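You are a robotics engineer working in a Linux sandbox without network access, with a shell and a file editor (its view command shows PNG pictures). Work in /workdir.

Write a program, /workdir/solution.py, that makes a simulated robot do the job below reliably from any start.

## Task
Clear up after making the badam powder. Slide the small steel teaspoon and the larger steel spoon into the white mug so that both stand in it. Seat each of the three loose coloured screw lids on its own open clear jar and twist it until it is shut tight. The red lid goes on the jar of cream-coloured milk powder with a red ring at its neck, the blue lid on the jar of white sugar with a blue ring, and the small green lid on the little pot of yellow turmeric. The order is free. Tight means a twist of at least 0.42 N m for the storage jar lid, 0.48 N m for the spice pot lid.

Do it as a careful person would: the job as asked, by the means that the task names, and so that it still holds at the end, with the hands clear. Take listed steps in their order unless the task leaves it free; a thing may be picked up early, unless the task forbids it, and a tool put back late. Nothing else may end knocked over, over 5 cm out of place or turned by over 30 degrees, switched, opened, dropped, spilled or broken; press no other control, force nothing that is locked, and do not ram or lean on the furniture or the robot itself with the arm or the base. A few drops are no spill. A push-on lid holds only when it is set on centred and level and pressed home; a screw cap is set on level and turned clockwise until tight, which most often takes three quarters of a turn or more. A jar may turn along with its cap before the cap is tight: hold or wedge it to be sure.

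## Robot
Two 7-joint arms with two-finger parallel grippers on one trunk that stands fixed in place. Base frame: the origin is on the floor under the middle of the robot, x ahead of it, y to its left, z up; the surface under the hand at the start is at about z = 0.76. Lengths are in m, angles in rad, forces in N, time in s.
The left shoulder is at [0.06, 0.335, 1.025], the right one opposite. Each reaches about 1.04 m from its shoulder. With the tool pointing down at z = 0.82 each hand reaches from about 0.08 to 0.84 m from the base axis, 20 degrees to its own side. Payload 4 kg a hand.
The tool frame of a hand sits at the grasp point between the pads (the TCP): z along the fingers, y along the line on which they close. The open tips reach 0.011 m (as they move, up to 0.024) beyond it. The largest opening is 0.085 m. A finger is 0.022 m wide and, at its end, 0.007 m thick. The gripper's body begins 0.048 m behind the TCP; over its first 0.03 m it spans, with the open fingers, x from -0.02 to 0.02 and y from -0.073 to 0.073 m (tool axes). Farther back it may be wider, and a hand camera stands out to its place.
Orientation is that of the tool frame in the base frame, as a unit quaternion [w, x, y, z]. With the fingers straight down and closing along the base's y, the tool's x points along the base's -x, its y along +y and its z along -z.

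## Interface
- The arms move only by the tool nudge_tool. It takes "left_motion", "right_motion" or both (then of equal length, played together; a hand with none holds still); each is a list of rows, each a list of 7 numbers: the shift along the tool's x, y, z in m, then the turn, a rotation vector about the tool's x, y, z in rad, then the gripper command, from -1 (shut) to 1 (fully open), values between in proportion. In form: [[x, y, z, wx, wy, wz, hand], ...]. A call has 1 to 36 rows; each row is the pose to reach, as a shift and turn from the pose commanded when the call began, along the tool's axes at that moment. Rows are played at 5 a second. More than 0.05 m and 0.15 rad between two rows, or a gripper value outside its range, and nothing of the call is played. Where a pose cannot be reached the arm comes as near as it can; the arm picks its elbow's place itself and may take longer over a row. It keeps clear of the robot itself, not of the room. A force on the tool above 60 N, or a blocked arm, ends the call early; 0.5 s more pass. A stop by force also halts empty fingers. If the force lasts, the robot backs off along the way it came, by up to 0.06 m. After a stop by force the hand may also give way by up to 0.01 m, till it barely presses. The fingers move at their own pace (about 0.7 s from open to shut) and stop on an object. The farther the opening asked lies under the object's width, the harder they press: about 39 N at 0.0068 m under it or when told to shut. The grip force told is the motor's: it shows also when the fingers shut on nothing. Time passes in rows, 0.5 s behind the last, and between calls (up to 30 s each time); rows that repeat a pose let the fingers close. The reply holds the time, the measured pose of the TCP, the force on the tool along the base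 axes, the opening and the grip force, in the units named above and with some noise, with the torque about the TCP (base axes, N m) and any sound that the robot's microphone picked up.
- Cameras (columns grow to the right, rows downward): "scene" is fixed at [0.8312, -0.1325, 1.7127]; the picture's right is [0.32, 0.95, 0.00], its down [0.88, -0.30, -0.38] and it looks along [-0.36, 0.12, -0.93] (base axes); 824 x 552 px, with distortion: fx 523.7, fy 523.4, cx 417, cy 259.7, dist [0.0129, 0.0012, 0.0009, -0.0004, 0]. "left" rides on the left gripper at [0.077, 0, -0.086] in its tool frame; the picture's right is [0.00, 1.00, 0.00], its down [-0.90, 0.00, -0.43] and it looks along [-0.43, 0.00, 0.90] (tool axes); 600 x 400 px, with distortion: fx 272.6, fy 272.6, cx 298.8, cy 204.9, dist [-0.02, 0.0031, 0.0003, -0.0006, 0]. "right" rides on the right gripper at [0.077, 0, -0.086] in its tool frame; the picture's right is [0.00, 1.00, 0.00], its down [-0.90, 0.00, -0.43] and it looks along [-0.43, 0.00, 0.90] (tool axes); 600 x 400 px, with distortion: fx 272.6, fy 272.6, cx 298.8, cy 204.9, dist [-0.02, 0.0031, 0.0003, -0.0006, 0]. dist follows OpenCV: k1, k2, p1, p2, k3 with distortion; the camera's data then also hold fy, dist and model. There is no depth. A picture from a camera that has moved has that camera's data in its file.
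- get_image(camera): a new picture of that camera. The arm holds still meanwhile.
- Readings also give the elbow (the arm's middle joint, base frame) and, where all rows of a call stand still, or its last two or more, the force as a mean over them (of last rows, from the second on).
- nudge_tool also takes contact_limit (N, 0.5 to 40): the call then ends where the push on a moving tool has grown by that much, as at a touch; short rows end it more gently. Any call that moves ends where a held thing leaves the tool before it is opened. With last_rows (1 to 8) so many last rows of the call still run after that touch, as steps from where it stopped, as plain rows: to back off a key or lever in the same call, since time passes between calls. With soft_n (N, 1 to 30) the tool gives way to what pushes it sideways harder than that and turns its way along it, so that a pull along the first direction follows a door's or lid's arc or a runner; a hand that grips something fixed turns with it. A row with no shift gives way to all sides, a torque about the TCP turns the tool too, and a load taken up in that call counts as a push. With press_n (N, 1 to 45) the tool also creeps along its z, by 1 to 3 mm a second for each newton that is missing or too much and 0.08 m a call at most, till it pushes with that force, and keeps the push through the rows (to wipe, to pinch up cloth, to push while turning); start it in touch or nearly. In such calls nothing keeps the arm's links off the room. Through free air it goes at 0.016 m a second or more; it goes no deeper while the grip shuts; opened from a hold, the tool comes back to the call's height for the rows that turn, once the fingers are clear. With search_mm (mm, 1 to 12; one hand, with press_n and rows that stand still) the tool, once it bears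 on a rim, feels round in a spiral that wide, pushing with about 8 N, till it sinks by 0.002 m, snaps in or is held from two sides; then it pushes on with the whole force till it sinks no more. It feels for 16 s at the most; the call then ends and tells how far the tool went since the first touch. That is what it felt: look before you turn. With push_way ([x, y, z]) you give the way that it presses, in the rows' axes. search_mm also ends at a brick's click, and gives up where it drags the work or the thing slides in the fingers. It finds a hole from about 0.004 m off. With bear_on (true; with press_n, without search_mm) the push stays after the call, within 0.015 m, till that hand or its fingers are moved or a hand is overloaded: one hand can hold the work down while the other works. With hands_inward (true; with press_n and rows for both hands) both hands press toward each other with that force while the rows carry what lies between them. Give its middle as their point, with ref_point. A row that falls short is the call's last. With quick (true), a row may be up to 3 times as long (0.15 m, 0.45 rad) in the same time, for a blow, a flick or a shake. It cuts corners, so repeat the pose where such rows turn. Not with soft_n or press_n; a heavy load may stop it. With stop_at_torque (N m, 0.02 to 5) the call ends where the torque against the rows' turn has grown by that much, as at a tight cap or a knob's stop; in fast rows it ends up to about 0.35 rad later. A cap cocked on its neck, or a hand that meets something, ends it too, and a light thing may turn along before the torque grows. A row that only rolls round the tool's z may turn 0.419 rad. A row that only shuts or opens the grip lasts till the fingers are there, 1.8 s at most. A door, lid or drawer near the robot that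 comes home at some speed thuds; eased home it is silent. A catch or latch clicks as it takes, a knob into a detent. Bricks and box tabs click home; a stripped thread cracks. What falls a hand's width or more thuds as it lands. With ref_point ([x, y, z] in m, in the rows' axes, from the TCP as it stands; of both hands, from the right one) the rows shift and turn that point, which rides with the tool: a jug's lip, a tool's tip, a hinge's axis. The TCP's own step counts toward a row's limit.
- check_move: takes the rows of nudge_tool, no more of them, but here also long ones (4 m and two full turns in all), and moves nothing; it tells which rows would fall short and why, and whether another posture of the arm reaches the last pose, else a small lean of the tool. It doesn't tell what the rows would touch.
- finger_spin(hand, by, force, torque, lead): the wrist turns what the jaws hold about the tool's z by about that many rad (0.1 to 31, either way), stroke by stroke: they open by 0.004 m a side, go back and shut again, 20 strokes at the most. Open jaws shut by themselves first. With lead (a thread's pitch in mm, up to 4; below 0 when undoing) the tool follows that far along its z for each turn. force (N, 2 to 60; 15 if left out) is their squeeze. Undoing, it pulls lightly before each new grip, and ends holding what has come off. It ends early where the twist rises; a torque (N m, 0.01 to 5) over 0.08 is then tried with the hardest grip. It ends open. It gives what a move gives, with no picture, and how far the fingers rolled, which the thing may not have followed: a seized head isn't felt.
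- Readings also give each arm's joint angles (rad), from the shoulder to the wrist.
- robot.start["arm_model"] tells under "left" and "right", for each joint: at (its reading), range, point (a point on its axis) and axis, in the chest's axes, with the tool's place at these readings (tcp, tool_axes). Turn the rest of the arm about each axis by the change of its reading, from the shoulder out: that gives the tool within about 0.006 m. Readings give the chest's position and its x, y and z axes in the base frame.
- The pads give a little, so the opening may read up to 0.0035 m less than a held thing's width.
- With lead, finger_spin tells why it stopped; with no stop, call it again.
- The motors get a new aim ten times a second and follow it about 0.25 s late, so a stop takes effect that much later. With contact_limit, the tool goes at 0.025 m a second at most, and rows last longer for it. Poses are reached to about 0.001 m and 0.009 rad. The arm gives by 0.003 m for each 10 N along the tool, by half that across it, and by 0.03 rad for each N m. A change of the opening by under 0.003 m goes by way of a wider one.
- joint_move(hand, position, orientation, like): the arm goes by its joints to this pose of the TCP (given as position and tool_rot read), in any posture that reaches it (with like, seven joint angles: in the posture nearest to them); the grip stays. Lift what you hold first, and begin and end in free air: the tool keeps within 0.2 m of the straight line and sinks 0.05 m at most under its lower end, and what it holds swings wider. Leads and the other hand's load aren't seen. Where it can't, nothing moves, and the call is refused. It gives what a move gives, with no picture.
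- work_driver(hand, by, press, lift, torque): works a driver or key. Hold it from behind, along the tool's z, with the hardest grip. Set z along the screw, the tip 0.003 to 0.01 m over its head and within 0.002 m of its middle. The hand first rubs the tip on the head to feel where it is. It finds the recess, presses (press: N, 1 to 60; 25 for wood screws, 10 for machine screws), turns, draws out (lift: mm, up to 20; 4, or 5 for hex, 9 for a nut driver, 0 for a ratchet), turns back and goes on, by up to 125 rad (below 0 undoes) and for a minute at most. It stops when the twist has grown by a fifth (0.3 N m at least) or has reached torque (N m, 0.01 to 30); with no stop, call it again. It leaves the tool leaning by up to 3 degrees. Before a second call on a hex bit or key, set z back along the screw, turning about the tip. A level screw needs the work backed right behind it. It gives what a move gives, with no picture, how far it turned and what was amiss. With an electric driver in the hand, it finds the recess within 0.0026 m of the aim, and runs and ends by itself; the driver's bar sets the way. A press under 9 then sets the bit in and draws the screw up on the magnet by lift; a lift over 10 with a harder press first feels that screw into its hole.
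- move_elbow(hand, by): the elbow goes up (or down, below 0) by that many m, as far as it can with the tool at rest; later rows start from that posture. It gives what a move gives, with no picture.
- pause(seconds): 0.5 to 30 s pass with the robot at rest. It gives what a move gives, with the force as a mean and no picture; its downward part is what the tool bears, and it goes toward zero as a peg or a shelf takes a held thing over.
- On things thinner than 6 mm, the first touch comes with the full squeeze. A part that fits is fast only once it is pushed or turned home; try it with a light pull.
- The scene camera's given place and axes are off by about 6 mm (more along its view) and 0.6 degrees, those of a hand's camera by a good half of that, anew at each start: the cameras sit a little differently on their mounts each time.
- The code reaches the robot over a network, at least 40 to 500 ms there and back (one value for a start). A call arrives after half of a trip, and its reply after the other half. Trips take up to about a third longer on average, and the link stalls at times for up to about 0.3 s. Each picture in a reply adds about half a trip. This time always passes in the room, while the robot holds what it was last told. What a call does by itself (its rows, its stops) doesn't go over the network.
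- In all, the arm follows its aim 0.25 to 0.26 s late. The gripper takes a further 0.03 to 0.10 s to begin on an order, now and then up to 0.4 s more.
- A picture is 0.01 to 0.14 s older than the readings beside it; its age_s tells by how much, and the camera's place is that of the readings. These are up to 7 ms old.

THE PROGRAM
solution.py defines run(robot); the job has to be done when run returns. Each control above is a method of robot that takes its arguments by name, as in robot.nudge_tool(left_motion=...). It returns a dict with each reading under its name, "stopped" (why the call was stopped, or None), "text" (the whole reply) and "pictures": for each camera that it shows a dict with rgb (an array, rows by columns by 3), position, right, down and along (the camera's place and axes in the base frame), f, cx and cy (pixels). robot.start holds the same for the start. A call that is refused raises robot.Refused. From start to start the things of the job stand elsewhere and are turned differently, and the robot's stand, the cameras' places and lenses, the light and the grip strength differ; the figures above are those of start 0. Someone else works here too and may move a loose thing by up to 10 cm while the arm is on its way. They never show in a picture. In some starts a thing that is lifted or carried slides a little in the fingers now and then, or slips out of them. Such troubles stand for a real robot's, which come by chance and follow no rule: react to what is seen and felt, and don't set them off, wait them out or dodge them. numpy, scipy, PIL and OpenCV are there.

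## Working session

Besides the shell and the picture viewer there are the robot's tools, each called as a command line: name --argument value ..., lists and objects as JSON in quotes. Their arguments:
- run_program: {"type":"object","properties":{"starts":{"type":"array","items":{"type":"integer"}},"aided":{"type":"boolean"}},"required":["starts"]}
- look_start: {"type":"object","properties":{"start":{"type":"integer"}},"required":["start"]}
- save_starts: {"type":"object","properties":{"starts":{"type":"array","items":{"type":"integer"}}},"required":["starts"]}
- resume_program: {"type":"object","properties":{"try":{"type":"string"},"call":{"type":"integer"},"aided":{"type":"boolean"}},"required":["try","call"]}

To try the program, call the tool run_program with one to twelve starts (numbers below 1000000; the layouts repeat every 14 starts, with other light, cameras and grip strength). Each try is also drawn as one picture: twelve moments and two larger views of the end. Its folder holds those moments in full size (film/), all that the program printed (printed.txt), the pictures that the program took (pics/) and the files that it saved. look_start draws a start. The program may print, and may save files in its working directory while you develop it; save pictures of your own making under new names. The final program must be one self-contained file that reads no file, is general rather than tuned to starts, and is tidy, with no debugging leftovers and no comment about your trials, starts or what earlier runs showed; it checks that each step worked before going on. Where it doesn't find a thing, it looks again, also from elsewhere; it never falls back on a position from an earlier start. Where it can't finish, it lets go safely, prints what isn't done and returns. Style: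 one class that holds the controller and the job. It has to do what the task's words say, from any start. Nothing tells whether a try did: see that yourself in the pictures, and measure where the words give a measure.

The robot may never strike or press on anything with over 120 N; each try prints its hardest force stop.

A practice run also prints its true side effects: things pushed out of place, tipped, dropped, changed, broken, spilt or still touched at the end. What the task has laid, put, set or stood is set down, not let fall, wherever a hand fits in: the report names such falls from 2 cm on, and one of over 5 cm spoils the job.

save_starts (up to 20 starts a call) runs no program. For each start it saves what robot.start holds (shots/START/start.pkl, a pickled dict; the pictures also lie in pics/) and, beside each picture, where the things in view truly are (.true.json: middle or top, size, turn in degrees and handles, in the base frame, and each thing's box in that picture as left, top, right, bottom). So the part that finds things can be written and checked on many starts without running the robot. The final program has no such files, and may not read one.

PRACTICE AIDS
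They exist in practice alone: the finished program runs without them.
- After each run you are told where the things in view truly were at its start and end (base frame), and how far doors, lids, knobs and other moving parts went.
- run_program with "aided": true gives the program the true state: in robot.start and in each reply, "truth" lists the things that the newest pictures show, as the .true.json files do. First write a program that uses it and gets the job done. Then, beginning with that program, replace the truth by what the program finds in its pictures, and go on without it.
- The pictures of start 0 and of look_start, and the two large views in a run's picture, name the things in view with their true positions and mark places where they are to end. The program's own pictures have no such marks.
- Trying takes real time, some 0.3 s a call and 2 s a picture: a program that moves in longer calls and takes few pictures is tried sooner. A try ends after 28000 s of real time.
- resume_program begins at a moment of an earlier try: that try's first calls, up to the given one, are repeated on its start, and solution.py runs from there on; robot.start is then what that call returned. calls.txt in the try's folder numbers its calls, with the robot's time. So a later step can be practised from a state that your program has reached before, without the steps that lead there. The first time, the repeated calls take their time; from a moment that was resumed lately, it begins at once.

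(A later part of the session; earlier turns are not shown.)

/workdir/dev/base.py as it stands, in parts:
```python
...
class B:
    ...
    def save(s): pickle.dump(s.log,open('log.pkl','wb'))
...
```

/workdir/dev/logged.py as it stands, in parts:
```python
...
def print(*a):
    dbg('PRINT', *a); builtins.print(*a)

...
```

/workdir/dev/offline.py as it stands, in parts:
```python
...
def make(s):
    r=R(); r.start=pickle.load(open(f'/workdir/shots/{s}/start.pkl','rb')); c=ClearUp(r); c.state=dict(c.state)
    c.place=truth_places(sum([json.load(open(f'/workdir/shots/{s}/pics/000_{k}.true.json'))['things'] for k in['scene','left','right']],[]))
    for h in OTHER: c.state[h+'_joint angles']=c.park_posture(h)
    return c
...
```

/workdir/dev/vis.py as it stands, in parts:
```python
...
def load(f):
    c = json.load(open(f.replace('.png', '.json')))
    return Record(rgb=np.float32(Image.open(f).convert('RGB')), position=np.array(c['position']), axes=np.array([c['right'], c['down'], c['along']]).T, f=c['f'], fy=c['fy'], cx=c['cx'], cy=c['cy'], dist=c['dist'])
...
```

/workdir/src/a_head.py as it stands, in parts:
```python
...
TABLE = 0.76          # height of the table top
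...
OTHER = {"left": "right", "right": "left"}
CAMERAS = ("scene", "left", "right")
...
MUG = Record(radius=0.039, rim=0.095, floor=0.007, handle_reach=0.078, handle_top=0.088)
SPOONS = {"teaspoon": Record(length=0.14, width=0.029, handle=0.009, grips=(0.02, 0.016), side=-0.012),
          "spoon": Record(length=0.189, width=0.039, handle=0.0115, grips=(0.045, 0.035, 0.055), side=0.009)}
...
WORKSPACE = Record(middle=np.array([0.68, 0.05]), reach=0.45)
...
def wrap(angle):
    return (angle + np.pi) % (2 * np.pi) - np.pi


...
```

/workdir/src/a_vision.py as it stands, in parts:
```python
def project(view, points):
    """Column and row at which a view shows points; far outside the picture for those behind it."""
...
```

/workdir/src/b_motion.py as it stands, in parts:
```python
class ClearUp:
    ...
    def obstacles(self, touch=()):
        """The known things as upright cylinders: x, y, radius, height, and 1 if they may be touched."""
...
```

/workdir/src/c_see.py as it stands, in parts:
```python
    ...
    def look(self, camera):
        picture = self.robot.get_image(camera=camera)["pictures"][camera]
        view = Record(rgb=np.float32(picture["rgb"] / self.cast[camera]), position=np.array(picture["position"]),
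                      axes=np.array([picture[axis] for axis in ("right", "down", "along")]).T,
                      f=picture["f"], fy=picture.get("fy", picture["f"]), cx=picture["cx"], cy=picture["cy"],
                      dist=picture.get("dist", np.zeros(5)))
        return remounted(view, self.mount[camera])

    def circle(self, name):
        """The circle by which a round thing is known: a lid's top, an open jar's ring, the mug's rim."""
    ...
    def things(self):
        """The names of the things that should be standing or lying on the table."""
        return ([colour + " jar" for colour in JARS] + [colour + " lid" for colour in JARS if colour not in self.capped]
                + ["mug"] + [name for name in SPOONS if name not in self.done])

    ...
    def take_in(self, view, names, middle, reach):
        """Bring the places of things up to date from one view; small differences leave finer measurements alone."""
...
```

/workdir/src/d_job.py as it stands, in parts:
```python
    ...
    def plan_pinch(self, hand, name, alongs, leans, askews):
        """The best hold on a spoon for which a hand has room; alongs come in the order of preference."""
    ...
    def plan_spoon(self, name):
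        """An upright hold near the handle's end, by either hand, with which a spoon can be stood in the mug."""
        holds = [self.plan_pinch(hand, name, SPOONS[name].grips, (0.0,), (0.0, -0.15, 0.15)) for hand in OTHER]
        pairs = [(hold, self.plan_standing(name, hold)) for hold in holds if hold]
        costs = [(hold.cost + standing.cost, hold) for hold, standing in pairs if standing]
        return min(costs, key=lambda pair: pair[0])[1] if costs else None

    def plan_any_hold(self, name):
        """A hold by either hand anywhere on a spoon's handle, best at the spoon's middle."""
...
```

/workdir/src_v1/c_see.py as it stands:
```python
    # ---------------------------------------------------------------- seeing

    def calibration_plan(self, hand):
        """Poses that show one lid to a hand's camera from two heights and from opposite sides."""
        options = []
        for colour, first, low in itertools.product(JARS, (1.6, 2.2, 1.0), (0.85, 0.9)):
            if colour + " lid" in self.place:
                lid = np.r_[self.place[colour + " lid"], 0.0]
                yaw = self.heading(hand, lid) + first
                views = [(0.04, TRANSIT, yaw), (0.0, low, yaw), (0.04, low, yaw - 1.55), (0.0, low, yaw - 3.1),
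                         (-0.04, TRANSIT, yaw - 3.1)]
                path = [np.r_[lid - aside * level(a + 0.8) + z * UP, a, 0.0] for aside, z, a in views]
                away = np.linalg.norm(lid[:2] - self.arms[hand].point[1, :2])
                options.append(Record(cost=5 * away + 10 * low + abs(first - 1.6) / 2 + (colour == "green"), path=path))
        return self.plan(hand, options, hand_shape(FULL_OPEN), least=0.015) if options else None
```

save_starts --starts '[5040,5041,5042,5043,5044,5045,5046,5047,5048,5049,5050,5051,5052,5053,5054,5055,5056,5057,5058,5059]'

```text
shots/5040: start.pkl, pics/000_scene.true.json, pics/000_right.true.json, pics/000_left.true.json
shots/5041: start.pkl, pics/000_scene.true.json, pics/000_right.true.json, pics/000_left.true.json
shots/5042: start.pkl, pics/000_scene.true.json, pics/000_right.true.json, pics/000_left.true.json
shots/5043: start.pkl, pics/000_scene.true.json, pics/000_right.true.json, pics/000_left.true.json
shots/5044: start.pkl, pics/000_scene.true.json, pics/000_right.true.json, pics/000_left.true.json
shots/5045: start.pkl, pics/000_scene.true.json, pics/000_right.true.json, pics/000_left.true.json
shots/5046: start.pkl, pics/000_scene.true.json, pics/000_right.true.json, pics/000_left.true.json
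shots/5047: start.pkl, pics/000_scene.true.json, pics/000_right.true.json, pics/000_left.true.json
shots/5048: start.pkl, pics/000_scene.true.json, pics/000_right.true.json, pics/000_left.true.json
shots/5049: start.pkl, pics/000_scene.true.json, pics/000_right.true.json, pics/000_left.true.json
shots/5050: start.pkl, pics/000_scene.true.json, pics/000_right.true.json, pics/000_left.true.json
shots/5051: start.pkl, pics/000_scene.true.json, pics/000_right.true.json, pics/000_left.true.json
shots/5052: start.pkl, pics/000_scene.true.json, pics/000_right.true.json, pics/000_left.true.json
shots/5053: start.pkl, pics/000_scene.true.json, pics/000_right.true.json, pics/000_left.true.json
shots/5054: start.pkl, pics/000_scene.true.json, pics/000_right.true.json, pics/000_left.true.json
shots/5055: start.pkl, pics/000_scene.true.json, pics/000_right.true.json, pics/000_left.true.json
shots/5056: start.pkl, pics/000_scene.true.json, pics/000_right.true.json, pics/000_left.true.json
shots/5057: start.pkl, pics/000_scene.true.json, pics/000_right.true.json, pics/000_left.true.json
shots/5058: start.pkl, pics/000_scene.true.json, pics/000_right.true.json, pics/000_left.true.json
shots/5059: start.pkl, pics/000_scene.true.json, pics/000_right.true.json, pics/000_left.true.json
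```

save_starts --starts '[5060,5061,5062,5063,5064,5065,5066,5067,5068,5069,5070,5071,5072,5073,5074,5075,5076,5077,5078,5079]'

```text
shots/5060: start.pkl, pics/000_scene.true.json, pics/000_right.true.json, pics/000_left.true.json
shots/5061: start.pkl, pics/000_scene.true.json, pics/000_right.true.json, pics/000_left.true.json
shots/5062: start.pkl, pics/000_scene.true.json, pics/000_right.true.json, pics/000_left.true.json
shots/5063: start.pkl, pics/000_scene.true.json, pics/000_right.true.json, pics/000_left.true.json
shots/5064: start.pkl, pics/000_scene.true.json, pics/000_right.true.json, pics/000_left.true.json
shots/5065: start.pkl, pics/000_scene.true.json, pics/000_right.true.json, pics/000_left.true.json
shots/5066: start.pkl, pics/000_scene.true.json, pics/000_right.true.json, pics/000_left.true.json
shots/5067: start.pkl, pics/000_scene.true.json, pics/000_right.true.json, pics/000_left.true.json
shots/5068: start.pkl, pics/000_scene.true.json, pics/000_right.true.json, pics/000_left.true.json
shots/5069: start.pkl, pics/000_scene.true.json, pics/000_right.true.json, pics/000_left.true.json
shots/5070: start.pkl, pics/000_scene.true.json, pics/000_right.true.json, pics/000_left.true.json
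shots/5071: start.pkl, pics/000_scene.true.json, pics/000_right.true.json, pics/000_left.true.json
shots/5072: start.pkl, pics/000_scene.true.json, pics/000_right.true.json, pics/000_left.true.json
shots/5073: start.pkl, pics/000_scene.true.json, pics/000_right.true.json, pics/000_left.true.json
shots/5074: start.pkl, pics/000_scene.true.json, pics/000_right.true.json, pics/000_left.true.json
shots/5075: start.pkl, pics/000_scene.true.json, pics/000_right.true.json, pics/000_left.true.json
shots/5076: start.pkl, pics/000_scene.true.json, pics/000_right.true.json, pics/000_left.true.json
shots/5077: start.pkl, pics/000_scene.true.json, pics/000_right.true.json, pics/000_left.true.json
shots/5078: start.pkl, pics/000_scene.true.json, pics/000_right.true.json, pics/000_left.true.json
shots/5079: start.pkl, pics/000_scene.true.json, pics/000_right.true.json, pics/000_left.true.json
```

save_starts --starts '[5080,5081,5082,5083,5084,5085,5086,5087,5088,5089,5090,5091,5092,5093,5094,5095,5096,5097,5098,5099]'

```text
shots/5080: start.pkl, pics/000_scene.true.json, pics/000_right.true.json, pics/000_left.true.json
shots/5081: start.pkl, pics/000_scene.true.json, pics/000_right.true.json, pics/000_left.true.json
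shots/5082: start.pkl, pics/000_scene.true.json, pics/000_right.true.json, pics/000_left.true.json
shots/5083: start.pkl, pics/000_scene.true.json, pics/000_right.true.json, pics/000_left.true.json
shots/5084: start.pkl, pics/000_scene.true.json, pics/000_right.true.json, pics/000_left.true.json
shots/5085: start.pkl, pics/000_scene.true.json, pics/000_right.true.json, pics/000_left.true.json
shots/5086: start.pkl, pics/000_scene.true.json, pics/000_right.true.json, pics/000_left.true.json
shots/5087: start.pkl, pics/000_scene.true.json, pics/000_right.true.json, pics/000_left.true.json
shots/5088: start.pkl, pics/000_scene.true.json, pics/000_right.true.json, pics/000_left.true.json
shots/5089: start.pkl, pics/000_scene.true.json, pics/000_right.true.json, pics/000_left.true.json
shots/5090: start.pkl, pics/000_scene.true.json, pics/000_right.true.json, pics/000_left.true.json
shots/5091: start.pkl, pics/000_scene.true.json, pics/000_right.true.json, pics/000_left.true.json
shots/5092: start.pkl, pics/000_scene.true.json, pics/000_right.true.json, pics/000_left.true.json
shots/5093: start.pkl, pics/000_scene.true.json, pics/000_right.true.json, pics/000_left.true.json
shots/5094: start.pkl, pics/000_scene.true.json, pics/000_right.true.json, pics/000_left.true.json
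shots/5095: start.pkl, pics/000_scene.true.json, pics/000_right.true.json, pics/000_left.true.json
shots/5096: start.pkl, pics/000_scene.true.json, pics/000_right.true.json, pics/000_left.true.json
shots/5097: start.pkl, pics/000_scene.true.json, pics/000_right.true.json, pics/000_left.true.json
shots/5098: start.pkl, pics/000_scene.true.json, pics/000_right.true.json, pics/000_left.true.json
shots/5099: start.pkl, pics/000_scene.true.json, pics/000_right.true.json, pics/000_left.true.json
```

```bash
cd /workdir/dev; cat > visreg.py <<'E'
exec(open('/workdir/dev/offline.py').read().split("if __name__")[0])
SC=[]
_mc=match_circle
def match_circle(*a):
    r=_mc(*a); SC.append(('c',r)); return r
_ms=match_spoon
def match_spoon(*a):
    r=_ms(*a); SC.append(('s',r)); return r
for s in range(int(sys.argv[1]),int(sys.argv[2])):
    c=make(s); true=dict(c.place); c.place={}
    c.robot.get_image=lambda camera: c.robot.start
    seen={cam:json.load(open(f'/workdir/shots/{s}/pics/000_{cam}.true.json'))['things'] for cam in CAMERAS}
    out=[]
    for cam in CAMERAS:
        v=c.look(cam); c.place={}
        mid,reach=(WORKSPACE.middle,WORKSPACE.reach) if cam=='scene' else (v.position[:2]+[0.08,0],0.25)
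        for n in c.things():
            SC.clear(); c.take_in(v,[n],mid,reach)
            p=c.place.get(n)
            pix=np.array(project(v,np.r_[true[n][:2],TABLE+(0.01 if n in SPOONS else c.circle(n).height)]))
            if SC[0][0]=='c':
                near=[sc for sc,pl in SC[0][1] if np.linalg.norm(pl-true[n])<0.03]; far=[sc for sc,pl in SC[0][1] if np.linalg.norm(pl-true[n])>=0.03]
                tr,fa=max(near+[0]),max(far+[0])
            else:
                sc,pl=SC[0][1]; tr,fa=(sc,0) if np.linalg.norm((pl-true[n])[:2])<0.03 else (0,sc)
            err=None if p is None else float(np.linalg.norm((p-true[n])[:2]))
            ang=None if p is None or len(p)<3 else float(abs(wrap(p[2]-true[n][2])))
            out.append(dict(s=s,cam=cam,n=n,err=err,ang=ang,tr=float(tr),fa=float(fa),pix=pix.tolist()))
    print(json.dumps(out),flush=True)
E
(OMP_NUM_THREADS=1 python3 visreg.py 5000 5050 > /tmp/vr1.txt 2>/tmp/vr1.err &) ; OMP_NUM_THREADS=1 timeout 570 python3 visreg.py 5050 5100 > /tmp/vr2.txt 2>/tmp/vr2.err; wc -l /tmp/vr?.txt; tail -3 /tmp/vr?.err
```

```text
    32 /tmp/vr1.txt
    32 /tmp/vr2.txt
    64 totaltail: option used in invalid context -- 3
```

```bash
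cd /workdir/dev; cat /tmp/vr?.err; cat > visrep.py <<'E'
import json,glob,numpy as np,collections
R=[r for f in glob.glob('/tmp/vr?.txt') for l in open(f) for r in json.loads(l)]
print(len({r['s'] for r in R}),'starts')
for cam in ('scene','left','right'):
    for n in dict.fromkeys(r['n'] for r in R):
        Q=[r for r in R if r['cam']==cam and r['n']==n]
        ok=[r for r in Q if r['err'] is not None and r['err']<0.03]; wrong=[r for r in Q if r['err'] is not None and (r['err']>=0.03 or (r['ang'] or 0)>0.3)]; none=[r for r in Q if r['err'] is None]
        print(f"{cam:6}{n:10} ok {len(ok):3} wrong {len(wrong):2} none {len(none):3}  maxerr {max([r['err'] for r in ok]+[0]):.3f} true p0/10/50 {np.percentile([r['tr'] for r in ok] or [0],[0,10,50]).round(2)} false max {max(r['fa'] for r in Q):.2f}", 'WRONG',[(r['s'],round(r['err'],2),round(r['fa'],2)) for r in wrong][:8] if wrong else '', 'none layouts',dict(collections.Counter(r['s']%14 for r in none)) if cam=='scene' else '')
E
python3 visrep.py
```

```text
65 starts
scene red jar    ok  65 wrong  0 none   0  maxerr 0.021 true p0/10/50 [0.45 0.7  0.86] false max 0.08 WRONG  none layouts {}
scene blue jar   ok  65 wrong  0 none   0  maxerr 0.023 true p0/10/50 [0.58 0.73 0.88] false max 0.20 WRONG  none layouts {}
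scene green jar  ok  65 wrong  0 none   0  maxerr 0.021 true p0/10/50 [0.73 0.8  0.93] false max 0.08 WRONG  none layouts {}
scene red lid    ok  64 wrong  0 none   1  maxerr 0.025 true p0/10/50 [0.77 1.   1.  ] false max 0.16 WRONG  none layouts {6: 1}
scene blue lid   ok  64 wrong  0 none   1  maxerr 0.025 true p0/10/50 [0.89 1.   1.  ] false max 0.09 WRONG  none layouts {6: 1}
scene green lid  ok  65 wrong  0 none   0  maxerr 0.024 true p0/10/50 [0.65 1.   1.  ] false max 0.21 WRONG  none layouts {}
scene mug        ok  65 wrong  0 none   0  maxerr 0.024 true p0/10/50 [0.8  0.91 1.  ] false max 0.98 WRONG  none layouts {}
scene teaspoon   ok  58 wrong  0 none   7  maxerr 0.025 true p0/10/50 [0.41 0.46 0.61] false max 0.41 WRONG  none layouts {0: 1, 1: 1, 8: 2, 6: 1, 9: 1, 11: 1}
scene spoon      ok  61 wrong  0 none   4  maxerr 0.025 true p0/10/50 [0.41 0.42 0.55] false max 0.00 WRONG  none layouts {3: 3, 4: 1}
left  red jar    ok  17 wrong  0 none  48  maxerr 0.009 true p0/10/50 [0.46 0.47 0.56] false max 0.08 WRONG  none layouts 
left  blue jar   ok  59 wrong  0 none   6  maxerr 0.010 true p0/10/50 [0.47 0.58 0.83] false max 0.06 WRONG  none layouts 
left  green jar  ok   0 wrong  0 none  65  maxerr 0.000 true p0/10/50 [0. 0. 0.] false max 0.06 WRONG  none layouts 
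left  red lid    ok  14 wrong  0 none  51  maxerr 0.008 true p0/10/50 [0.61 0.62 0.7 ] false max 0.30 WRONG  none layouts 
left  blue lid   ok  65 wrong  0 none   0  maxerr 0.010 true p0/10/50 [1. 1. 1.] false max 0.26 WRONG  none layouts 
left  green lid  ok   0 wrong  0 none  65  maxerr 0.000 true p0/10/50 [0. 0. 0.] false max 0.00 WRONG  none layouts 
left  mug        ok   3 wrong  0 none  62  maxerr 0.007 true p0/10/50 [0.93 0.94 1.  ] false max 0.62 WRONG  none layouts 
left  teaspoon   ok  53 wrong  0 none  12  maxerr 0.009 true p0/10/50 [0.41 0.54 0.61] false max 0.47 WRONG  none layouts 
left  spoon      ok  61 wrong  0 none   4  maxerr 0.010 true p0/10/50 [0.41 0.44 0.53] false max 0.33 WRONG  none layouts 
right red jar    ok  22 wrong  0 none  43  maxerr 0.014 true p0/10/50 [0.46 0.49 0.6 ] false max 0.13 WRONG  none layouts 
right blue jar   ok   0 wrong  0 none  65  maxerr 0.000 true p0/10/50 [0. 0. 0.] false max 0.10 WRONG  none layouts 
right green jar  ok  45 wrong  0 none  20  maxerr 0.011 true p0/10/50 [0.46 0.6  0.89] false max 0.05 WRONG  none layouts 
right red lid    ok  65 wrong  0 none   0  maxerr 0.008 true p0/10/50 [1. 1. 1.] false max 0.28 WRONG  none layouts 
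right blue lid   ok   0 wrong  0 none  65  maxerr 0.000 true p0/10/50 [0. 0. 0.] false max 0.14 WRONG  none layouts 
right green lid  ok  65 wrong  0 none   0  maxerr 0.010 true p0/10/50 [1. 1. 1.] false max 0.28 WRONG  none layouts 
right mug        ok   0 wrong  0 none  65  maxerr 0.000 true p0/10/50 [0. 0. 0.] false max 0.71 WRONG  none layouts 
right teaspoon   ok  50 wrong  0 none  15  maxerr 0.009 true p0/10/50 [0.4  0.47 0.57] false max 0.38 WRONG  none layouts 
right spoon      ok   7 wrong  1 none  57  maxerr 0.008 true p0/10/50 [0.42 0.44 0.52] false max 0.41 WRONG [(5055, 0.28, 0.41)] none layouts 
```

```bash
cd /workdir/dev; cat > /tmp/q.py <<'E'
import json,glob,numpy as np
R=[r for f in glob.glob('/tmp/vr?.txt') for l in open(f) for r in json.loads(l)]
for r in R:
    if r['cam']=='scene' and (r['err'] is None or r['tr']<0.6 and 'spoon' not in r['n']): print(r['s'],r['n'],r['err'],round(r['tr'],2),round(r['fa'],2),np.round(r['pix']))
E
python3 /tmp/q.py
```

```text
5001 spoon None 0.36 0.0 [591. 242.]
5005 red jar 0.01576265320367994 0.59 0.06 [491. 351.]
5012 teaspoon None 0.4 0.0 [438. 326.]
5018 red lid None 0.47 0.16 [403. 353.]
5018 blue lid None 0.55 0.03 [463. 132.]
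5029 spoon None 0.34 0.0 [573. 214.]
5031 red jar 0.007755602894743512 0.45 0.06 [469. 320.]
5031 blue jar 0.00933040947325192 0.6 0.08 [568. 290.]
5051 blue jar 0.011686186750999436 0.58 0.02 [380. 102.]
5055 teaspoon None 0.36 0.0 [413. 354.]
5058 spoon None 0.38 0.0 [403. 247.]
5062 teaspoon None 0.0 0.35 [457. 200.]
5071 spoon None 0.35 0.0 [569. 232.]
5074 teaspoon None 0.0 0.36 [412. 255.]
5076 teaspoon None 0.39 0.0 [519. 234.]
5077 teaspoon None 0.36 0.0 [433. 286.]
5079 teaspoon None 0.0 0.41 [436. 262.]
```

```bash
cd /workdir; python3 - <<'E'
from PIL import Image
S=[5018,5031,5062,5079,5029,5074]
W=Image.new('RGB',(824*2,552*3))
for i,s in enumerate(S): W.paste(Image.open(f'shots/{s}/pics/000_scene.png').convert('RGB'),(824*(i%2),552*(i//2)))
W.save('/tmp/m.png')
E
```

```text
(no output)
```

View /tmp/m.png

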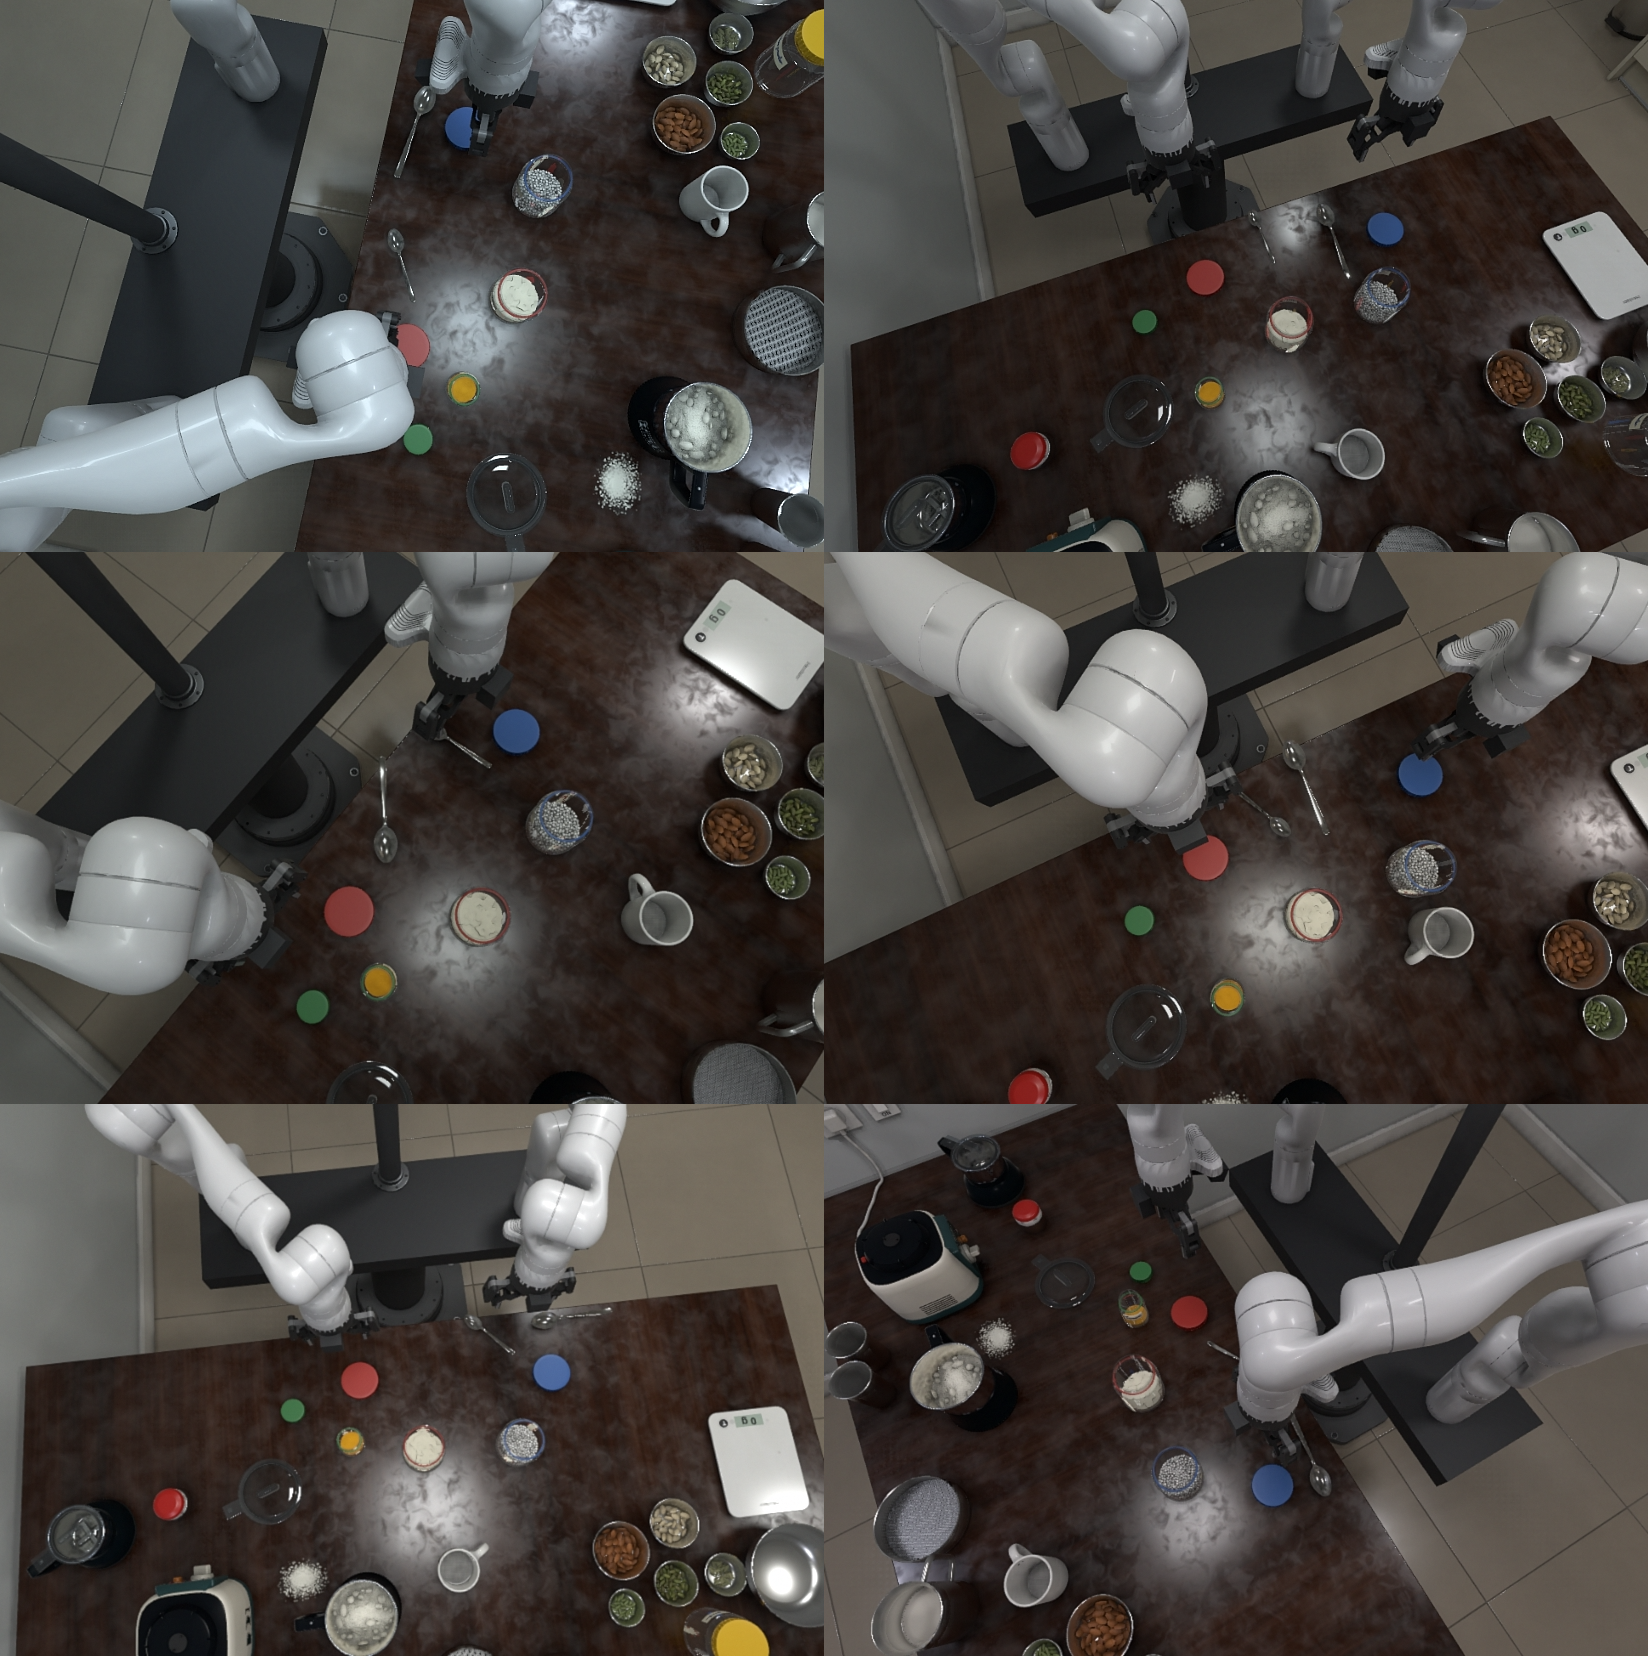

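```bash
cd /workdir/dev; pkill -f visreg.py; cat > dropped.py <<'E'
exec(open('/workdir/dev/offline.py').read().split("if __name__")[0])
rng=np.random.default_rng(int(sys.argv[1]))
def gap(c,name):
    P=c.place; c.place={name:P[name]}; a=c.obstacles()[1:]; c.place={k:v for k,v in P.items() if k!=name}; b=c.obstacles()[1:]; c.place=P
    b=b[b[:,4]==0]; a[a[:,2]<0.01,2]=0.005; a[a[:,2]>0.01,2]=0.014
    return (cdist(a[:,:2],b[:,:2])-a[:,2:3]-b[:,2]).min()
t0=time.time()
while time.time()-t0<float(sys.argv[2]):
    s=int(rng.integers(14)); c=make(s); name=('teaspoon','teaspoon','spoon')[rng.integers(3)]
    for j in ('red','blue','green'): c.done.add(j); c.capped.add(j); del c.place[j+' lid']
    other='spoon' if name=='teaspoon' else 'teaspoon'; c.done.add(other); del c.place[other]
    u=rng.uniform(0.3,1); mid=c.place[name][:2]*(1-u)+u*c.place['mug']+rng.normal(0,0.05,2)
    c.place[name]=np.r_[mid,rng.uniform(-np.pi,np.pi)]
    g=gap(c,name)
    if g<0: continue
    t=time.time(); p=c.plan_spoon(name); kind='direct'
    if not p: p=c.plan_any_hold(name); kind='aside' if p else 'NOPLAN'
    print(s,name,*c.place[name].round(3),round(g,3),kind,p and (p.hand,round(p.along,3),p.lean,round(p.askew,2),round(p.gap,3)),round(time.time()-t,1),flush=True)
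E
(OMP_NUM_THREADS=1 python3 dropped.py 1 300 > /tmp/dr1.txt 2>&1 &); OMP_NUM_THREADS=1 python3 dropped.py 2 300 > /tmp/dr2.txt 2>&1; sleep 10; cat /tmp/dr?.txt | awk '{print $7}' | sort | uniq -c; grep -h NOPLAN /tmp/dr?.txt
```

```text
    133 NOPLAN
    337 aside
    117 direct
6 teaspoon 0.84 0.217 2.136 0.007 NOPLAN None 0.5
0 spoon 0.778 0.114 -1.939 0.027 NOPLAN None 0.6
10 teaspoon 0.823 0.116 1.829 0.015 NOPLAN None 0.5
9 spoon 0.675 0.074 -0.745 0.003 NOPLAN None 1.2
3 spoon 0.653 0.133 -2.975 0.021 NOPLAN None 1.0
10 teaspoon 0.728 0.095 2.854 0.001 NOPLAN None 0.8
3 spoon 0.645 0.136 -2.999 0.016 NOPLAN None 1.0
13 teaspoon 0.75 0.149 1.932 0.009 NOPLAN None 0.7
4 teaspoon 0.722 0.066 -1.396 0.004 NOPLAN None 0.9
1 spoon 0.712 0.194 2.81 0.006 NOPLAN None 1.0
13 teaspoon 0.851 0.174 -1.822 0.048 NOPLAN None 0.5
6 teaspoon 0.698 0.18 -1.406 0.014 NOPLAN None 1.3
13 teaspoon 0.747 0.111 0.393 0.011 NOPLAN None 1.1
11 teaspoon 0.642 0.072 0.355 0.004 NOPLAN None 1.9
4 teaspoon 0.714 0.098 -0.861 0.007 NOPLAN None 1.1
7 teaspoon 0.797 0.182 -0.904 0.0 NOPLAN None 0.8
0 teaspoon 0.784 0.008 2.48 0.021 NOPLAN None 0.7
7 teaspoon 0.763 0.108 -2.122 0.003 NOPLAN None 0.6
9 teaspoon 0.738 -0.155 -0.821 0.016 NOPLAN None 1.0
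2 spoon 0.702 -0.038 1.037 0.015 NOPLAN None 1.2
0 spoon 0.685 0.067 -2.992 0.014 NOPLAN None 1.1
7 teaspoon 0.661 0.104 -2.879 0.005 NOPLAN None 1.5
0 teaspoon 0.782 0.049 1.517 0.007 NOPLAN None 0.4
12 teaspoon 0.818 -0.016 -0.832 0.011 NOPLAN None 0.6
12 teaspoon 0.792 0.114 -1.775 0.001 NOPLAN None 0.6
10 spoon 0.849 0.188 1.685 0.002 NOPLAN None 0.6
12 teaspoon 0.762 0.121 2.058 0.017 NOPLAN None 0.9
5 spoon 0.751 0.174 -1.35 0.013 NOPLAN None 0.9
9 teaspoon 0.791 -0.079 3.051 0.007 NOPLAN None 0.7
8 teaspoon 0.696 0.223 2.039 0.019 NOPLAN None 0.7
7 teaspoon 0.698 0.158 -2.885 0.038 NOPLAN None 1.1
3 spoon 0.725 0.191 0.65 0.015 NOPLAN None 1.3
4 teaspoon 0.698 0.118 -2.165 0.009 NOPLAN None 0.8
7 teaspoon 0.756 0.185 -0.189 0.003 NOPLAN None 0.8
9 spoon 0.748 0.059 -2.502 0.001 NOPLAN None 0.7
1 teaspoon 0.763 0.104 2.403 0.019 NOPLAN None 0.5
5 spoon 0.758 0.15 -1.976 0.032 NOPLAN None 0.7
1 spoon 0.786 0.179 -2.238 0.004 NOPLAN None 0.6
1 spoon 0.764 0.197 -2.147 0.007 NOPLAN None 0.7
6 teaspoon 1.05 0.219 0.483 0.007 NOPLAN None 0.5
9 spoon 0.768 -0.023 2.762 0.002 NOPLAN None 0.9
0 teaspoon 0.873 -0.037 -0.767 0.002 NOPLAN None 0.5
5 teaspoon 0.741 0.068 -0.22 0.033 NOPLAN None 1.1
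2 teaspoon 0.796 -0.06 -1.817 0.0 NOPLAN None 0.5
6 teaspoon 0.709 0.212 -0.667 0.009 NOPLAN None 1.1
10 spoon 0.842 0.212 -2.491 0.011 NOPLAN None 0.5
10 teaspoon 1.032 0.16 -1.225 0.025 NOPLAN None 0.6
13 teaspoon 0.937 0.083 2.803 0.012 NOPLAN None 0.4
9 teaspoon 0.721 0.021 -1.388 0.004 NOPLAN None 0.7
12 teaspoon 0.794 0.101 1.579 0.024 NOPLAN None 0.4
8 spoon 0.798 0.111 -0.926 0.006 NOPLAN None 0.5
0 spoon 0.743 0.013 -0.668 0.006 NOPLAN None 1.0
0 teaspoon 0.773 0.08 0.966 0.002 NOPLAN None 0.8
12 teaspoon 0.931 0.178 2.686 0.056 NOPLAN None 0.4
1 teaspoon 0.701 -0.032 2.364 0.012 NOPLAN None 1.0
8 teaspoon 0.695 0.184 -2.32 0.001 NOPLAN None 1.1
10 teaspoon 0.727 0.087 -0.417 0.007 NOPLAN None 1.0
4 teaspoon 0.842 0.046 1.817 0.021 NOPLAN None 0.5
1 teaspoon 0.86 0.026 -2.847 0.033 NOPLAN None 0.5
13 teaspoon 0.719 0.081 -3.137 0.01 NOPLAN None 1.0
12 teaspoon 0.748 -0.008 0.023 0.009 NOPLAN None 1.1
4 teaspoon 0.724 0.099 1.088 0.003 NOPLAN None 0.9
12 spoon 0.795 0.104 1.393 0.015 NOPLAN None 0.8
11 teaspoon 0.669 0.068 -3.021 0.003 NOPLAN None 1.8
9 teaspoon 0.69 0.047 -2.635 0.002 NOPLAN None 1.1
12 spoon 0.82 0.089 -1.995 0.017 NOPLAN None 0.6
7 teaspoon 0.798 0.166 -0.831 0.005 NOPLAN None 0.8
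11 teaspoon 0.63 0.115 -0.656 0.018 NOPLAN None 1.5
13 spoon 0.926 0.105 2.161 0.018 NOPLAN None 0.7
4 teaspoon 0.795 0.11 -1.143 0.041 NOPLAN None 0.7
7 spoon 0.759 0.254 -0.722 0.006 NOPLAN None 1.1
7 spoon 0.775 0.213 -2.878 0.002 NOPLAN None 0.9
11 spoon 0.645 0.054 2.401 0.007 NOPLAN None 1.3
10 spoon 0.785 0.173 -1.612 0.058 NOPLAN None 0.6
13 teaspoon 0.757 0.053 -2.0 0.02 NOPLAN None 0.7
3 teaspoon 0.704 0.009 0.739 0.0 NOPLAN None 1.2
2 teaspoon 0.7 -0.02 2.473 0.014 NOPLAN None 1.0
4 teaspoon 0.747 0.168 1.39 0.017 NOPLAN None 0.8
2 teaspoon 0.713 -0.166 0.105 0.021 NOPLAN None 1.2
13 teaspoon 0.897 0.053 -1.525 0.021 NOPLAN None 0.4
5 spoon 0.845 -0.009 1.957 0.029 NOPLAN None 0.5
4 spoon 0.853 0.071 1.881 0.033 NOPLAN None 0.3
1 spoon 0.755 0.112 2.209 0.015 NOPLAN None 0.6
5 teaspoon 0.813 0.093 -1.841 0.042 NOPLAN None 0.5
9 spoon 0.792 0.086 0.426 0.0 NOPLAN None 0.9
5 teaspoon 0.75 0.014 2.224 0.013 NOPLAN None 0.7
0 teaspoon 0.766 0.008 2.405 0.011 NOPLAN None 0.8
5 spoon 1.077 -0.016 -1.804 0.091 NOPLAN None 0.5
7 teaspoon 0.788 0.206 1.816 0.03 NOPLAN None 0.6
12 teaspoon 0.777 0.064 -1.505 0.008 NOPLAN None 0.7
0 teaspoon 0.761 0.105 -2.405 0.02 NOPLAN None 0.8
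13 teaspoon 0.723 0.05 1.102 0.003 NOPLAN None 0.9
7 spoon 0.861 0.256 -2.541 0.02 NOPLAN None 0.6
7 teaspoon 0.683 0.175 3.03 0.022 NOPLAN None 1.2
13 spoon 0.683 0.054 2.482 0.016 NOPLAN None 0.9
10 spoon 0.784 0.197 -1.047 0.015 NOPLAN None 0.8
0 teaspoon 0.767 0.05 2.144 0.024 NOPLAN None 0.6
3 teaspoon 0.857 0.195 -1.856 0.011 NOPLAN None 0.4
0 spoon 0.731 0.035 1.312 0.0 NOPLAN None 0.9
2 teaspoon 0.805 -0.088 -1.258 0.001 NOPLAN None 0.5
10 spoon 0.737 0.204 1.205 0.02 NOPLAN None 0.9
10 spoon 0.73 0.168 0.793 0.008 NOPLAN None 1.1
9 teaspoon 0.723 0.064 -1.672 0.002 NOPLAN None 0.7
0 spoon 0.689 0.112 2.764 0.022 NOPLAN None 0.9
5 spoon 0.697 0.128 2.958 0.016 NOPLAN None 1.6
0 spoon 0.797 0.09 -2.011 0.021 NOPLAN None 0.4
7 spoon 0.909 0.104 -2.341 0.001 NOPLAN None 0.4
12 spoon 0.798 0.066 1.728 0.03 NOPLAN None 0.5
10 teaspoon 0.754 0.057 1.956 0.024 NOPLAN None 0.7
10 spoon 0.842 0.156 -1.842 0.003 NOPLAN None 0.4
8 teaspoon 0.801 0.254 0.59 0.011 NOPLAN None 0.7
11 teaspoon 0.629 0.071 -2.741 0.004 NOPLAN None 1.6
13 spoon 0.799 0.113 -0.793 0.014 NOPLAN None 0.8
1 spoon 0.92 0.14 1.505 0.001 NOPLAN None 0.4
13 spoon 0.763 0.103 -2.044 0.036 NOPLAN None 0.4
0 teaspoon 0.738 0.078 -1.566 0.012 NOPLAN None 0.6
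0 teaspoon 0.737 0.016 1.429 0.014 NOPLAN None 0.7
0 teaspoon 0.751 0.081 1.62 0.031 NOPLAN None 0.7
7 teaspoon 0.638 0.211 2.743 0.003 NOPLAN None 1.2
12 spoon 0.83 0.061 1.227 0.01 NOPLAN None 0.5
0 spoon 0.951 0.083 1.697 0.013 NOPLAN None 0.5
1 spoon 0.798 0.203 1.051 0.01 NOPLAN None 0.8
1 teaspoon 0.926 0.269 1.925 0.019 NOPLAN None 0.6
9 teaspoon 0.745 0.119 0.494 0.009 NOPLAN None 1.1
6 teaspoon 0.655 0.076 2.741 0.033 NOPLAN None 1.3
12 teaspoon 0.753 0.115 2.198 0.015 NOPLAN None 0.8
11 teaspoon 0.635 0.101 -0.742 0.02 NOPLAN None 2.1
4 teaspoon 0.93 0.001 -0.241 0.024 NOPLAN None 0.5
0 spoon 0.832 0.028 2.152 0.002 NOPLAN None 0.7
1 teaspoon 0.711 0.11 -3.05 0.01 NOPLAN None 1.1
5 teaspoon 0.793 0.05 0.61 0.018 NOPLAN None 0.9
3 teaspoon 0.777 0.088 1.059 0.018 NOPLAN None 0.7
6 teaspoon 0.689 0.151 0.319 0.015 NOPLAN None 1.9
```

```bash
cd /workdir/dev; cat > dropped2.py <<'E'
exec(open('/workdir/dev/offline.py').read().split("if __name__")[0])
cases=[l.split() for f in ('/tmp/dr1.txt','/tmp/dr2.txt') for l in open(f) if 'NOPLAN' in l]
cases=cases[int(sys.argv[1])::2]
def anyhold(c,name,shares,offs,leans):
    alongs=SPOONS[name].length*np.array(shares); askews=[t+o*s for t in (0,np.pi) for o in offs for s in ((1,-1) if o else (1,))]
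    for ls in leans:
        for h in OTHER:
            if c.plan_pinch(h,name,alongs,ls,askews): return True
    return False
S0=[0.53,0.43,0.33,0.23,0.13]; O0=(0,0.3,0.6); L0=((0,-0.2,0.2),(-0.4,0.4,-0.6,0.6))
for s,name,x,y,a,*_ in cases:
    c=make(int(s))
    for j in ('red','blue','green'): c.done.add(j); c.capped.add(j); del c.place[j+' lid']
    other='spoon' if name=='teaspoon' else 'teaspoon'; c.done.add(other); del c.place[other]
    c.place[name]=np.array([x,y,a],float); r={}
    r['ends']=anyhold(c,name,[0.05,0.63,0.84],O0,L0)
    r['askew']=anyhold(c,name,S0,(0.9,),L0)
    r['lean']=anyhold(c,name,S0,O0,((0.8,1.0,-0.8),))
    r['all']=any(r.values()) or anyhold(c,name,S0+[0.05,0.63,0.84],O0+(0.9,),L0+((0.8,1.0,-0.8),))
    MUG.handle_reach=0.04
    r['nohandle']=anyhold(c,name,S0,O0,L0)
    r['all+nh']=r['all'] or anyhold(c,name,S0+[0.05,0.63,0.84],O0+(0.9,),L0+((0.8,1.0,-0.8),))
    MUG.handle_reach=0.078
    r['anyyaw']=r['all'] or anyhold(c,name,S0+[0.05,0.63,0.84,0.95],(1.2,1.57),L0+((0.8,1.0,-0.8),))
    c.done.discard(other)
    r['nospoon']=anyhold(c,name,S0,O0,L0)
    print(json.dumps(dict(r,case=[s,name,x,y,a])),flush=True)
E
(OMP_NUM_THREADS=1 timeout 560 python3 dropped2.py 0 > /tmp/ds1.txt 2>&1 &); OMP_NUM_THREADS=1 timeout 560 python3 dropped2.py 1 > /tmp/ds2.txt 2>&1; sleep 15; python3 - <<'E'
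import json
R=[json.loads(l) for f in ('/tmp/ds1.txt','/tmp/ds2.txt') for l in open(f)]
print(len(R),{k:sum(r[k] for r in R) for k in R[0] if k!='case'})
for r in R:
    if not r['all']: print(r['case'],r['all+nh'],r['anyyaw'])
E
```

```text
131 {'ends': 57, 'askew': 30, 'lean': 47, 'all': 100, 'nohandle': 9, 'all+nh': 101, 'anyyaw': 110, 'nospoon': 9}
['4', 'teaspoon', '0.722', '0.066', '-1.396'] False False
['13', 'teaspoon', '0.747', '0.111', '0.393'] False False
['9', 'teaspoon', '0.738', '-0.155', '-0.821'] False True
['12', 'teaspoon', '0.792', '0.114', '-1.775'] False False
['12', 'teaspoon', '0.762', '0.121', '2.058'] False True
['9', 'spoon', '0.748', '0.059', '-2.502'] False True
['1', 'spoon', '0.764', '0.197', '-2.147'] False True
['9', 'spoon', '0.768', '-0.023', '2.762'] False True
['10', 'teaspoon', '1.032', '0.16', '-1.225'] False False
['9', 'teaspoon', '0.721', '0.021', '-1.388'] False False
['0', 'teaspoon', '0.773', '0.08', '0.966'] False False
['10', 'teaspoon', '0.727', '0.087', '-0.417'] False True
['12', 'spoon', '0.795', '0.104', '1.393'] False False
['9', 'spoon', '0.792', '0.086', '0.426'] False True
['10', 'spoon', '0.737', '0.204', '1.205'] False False
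['9', 'teaspoon', '0.723', '0.064', '-1.672'] False False
['0', 'spoon', '0.951', '0.083', '1.697'] True False
['12', 'teaspoon', '0.818', '-0.016', '-0.832'] False True
['1', 'spoon', '0.786', '0.179', '-2.238'] False False
['6', 'teaspoon', '1.05', '0.219', '0.483'] False False
['12', 'teaspoon', '0.794', '0.101', '1.579'] False False
['4', 'teaspoon', '0.724', '0.099', '1.088'] False False
['11', 'teaspoon', '0.669', '0.068', '-3.021'] False False
['4', 'teaspoon', '0.747', '0.168', '1.39'] False False
['5', 'spoon', '1.077', '-0.016', '-1.804'] False False
['12', 'teaspoon', '0.777', '0.064', '-1.505'] False False
['13', 'teaspoon', '0.723', '0.05', '1.102'] False False
['10', 'spoon', '0.73', '0.168', '0.793'] False False
['0', 'teaspoon', '0.751', '0.081', '1.62'] False True
['1', 'spoon', '0.798', '0.203', '1.051'] False False
['9', 'teaspoon', '0.745', '0.119', '0.494'] False True
```

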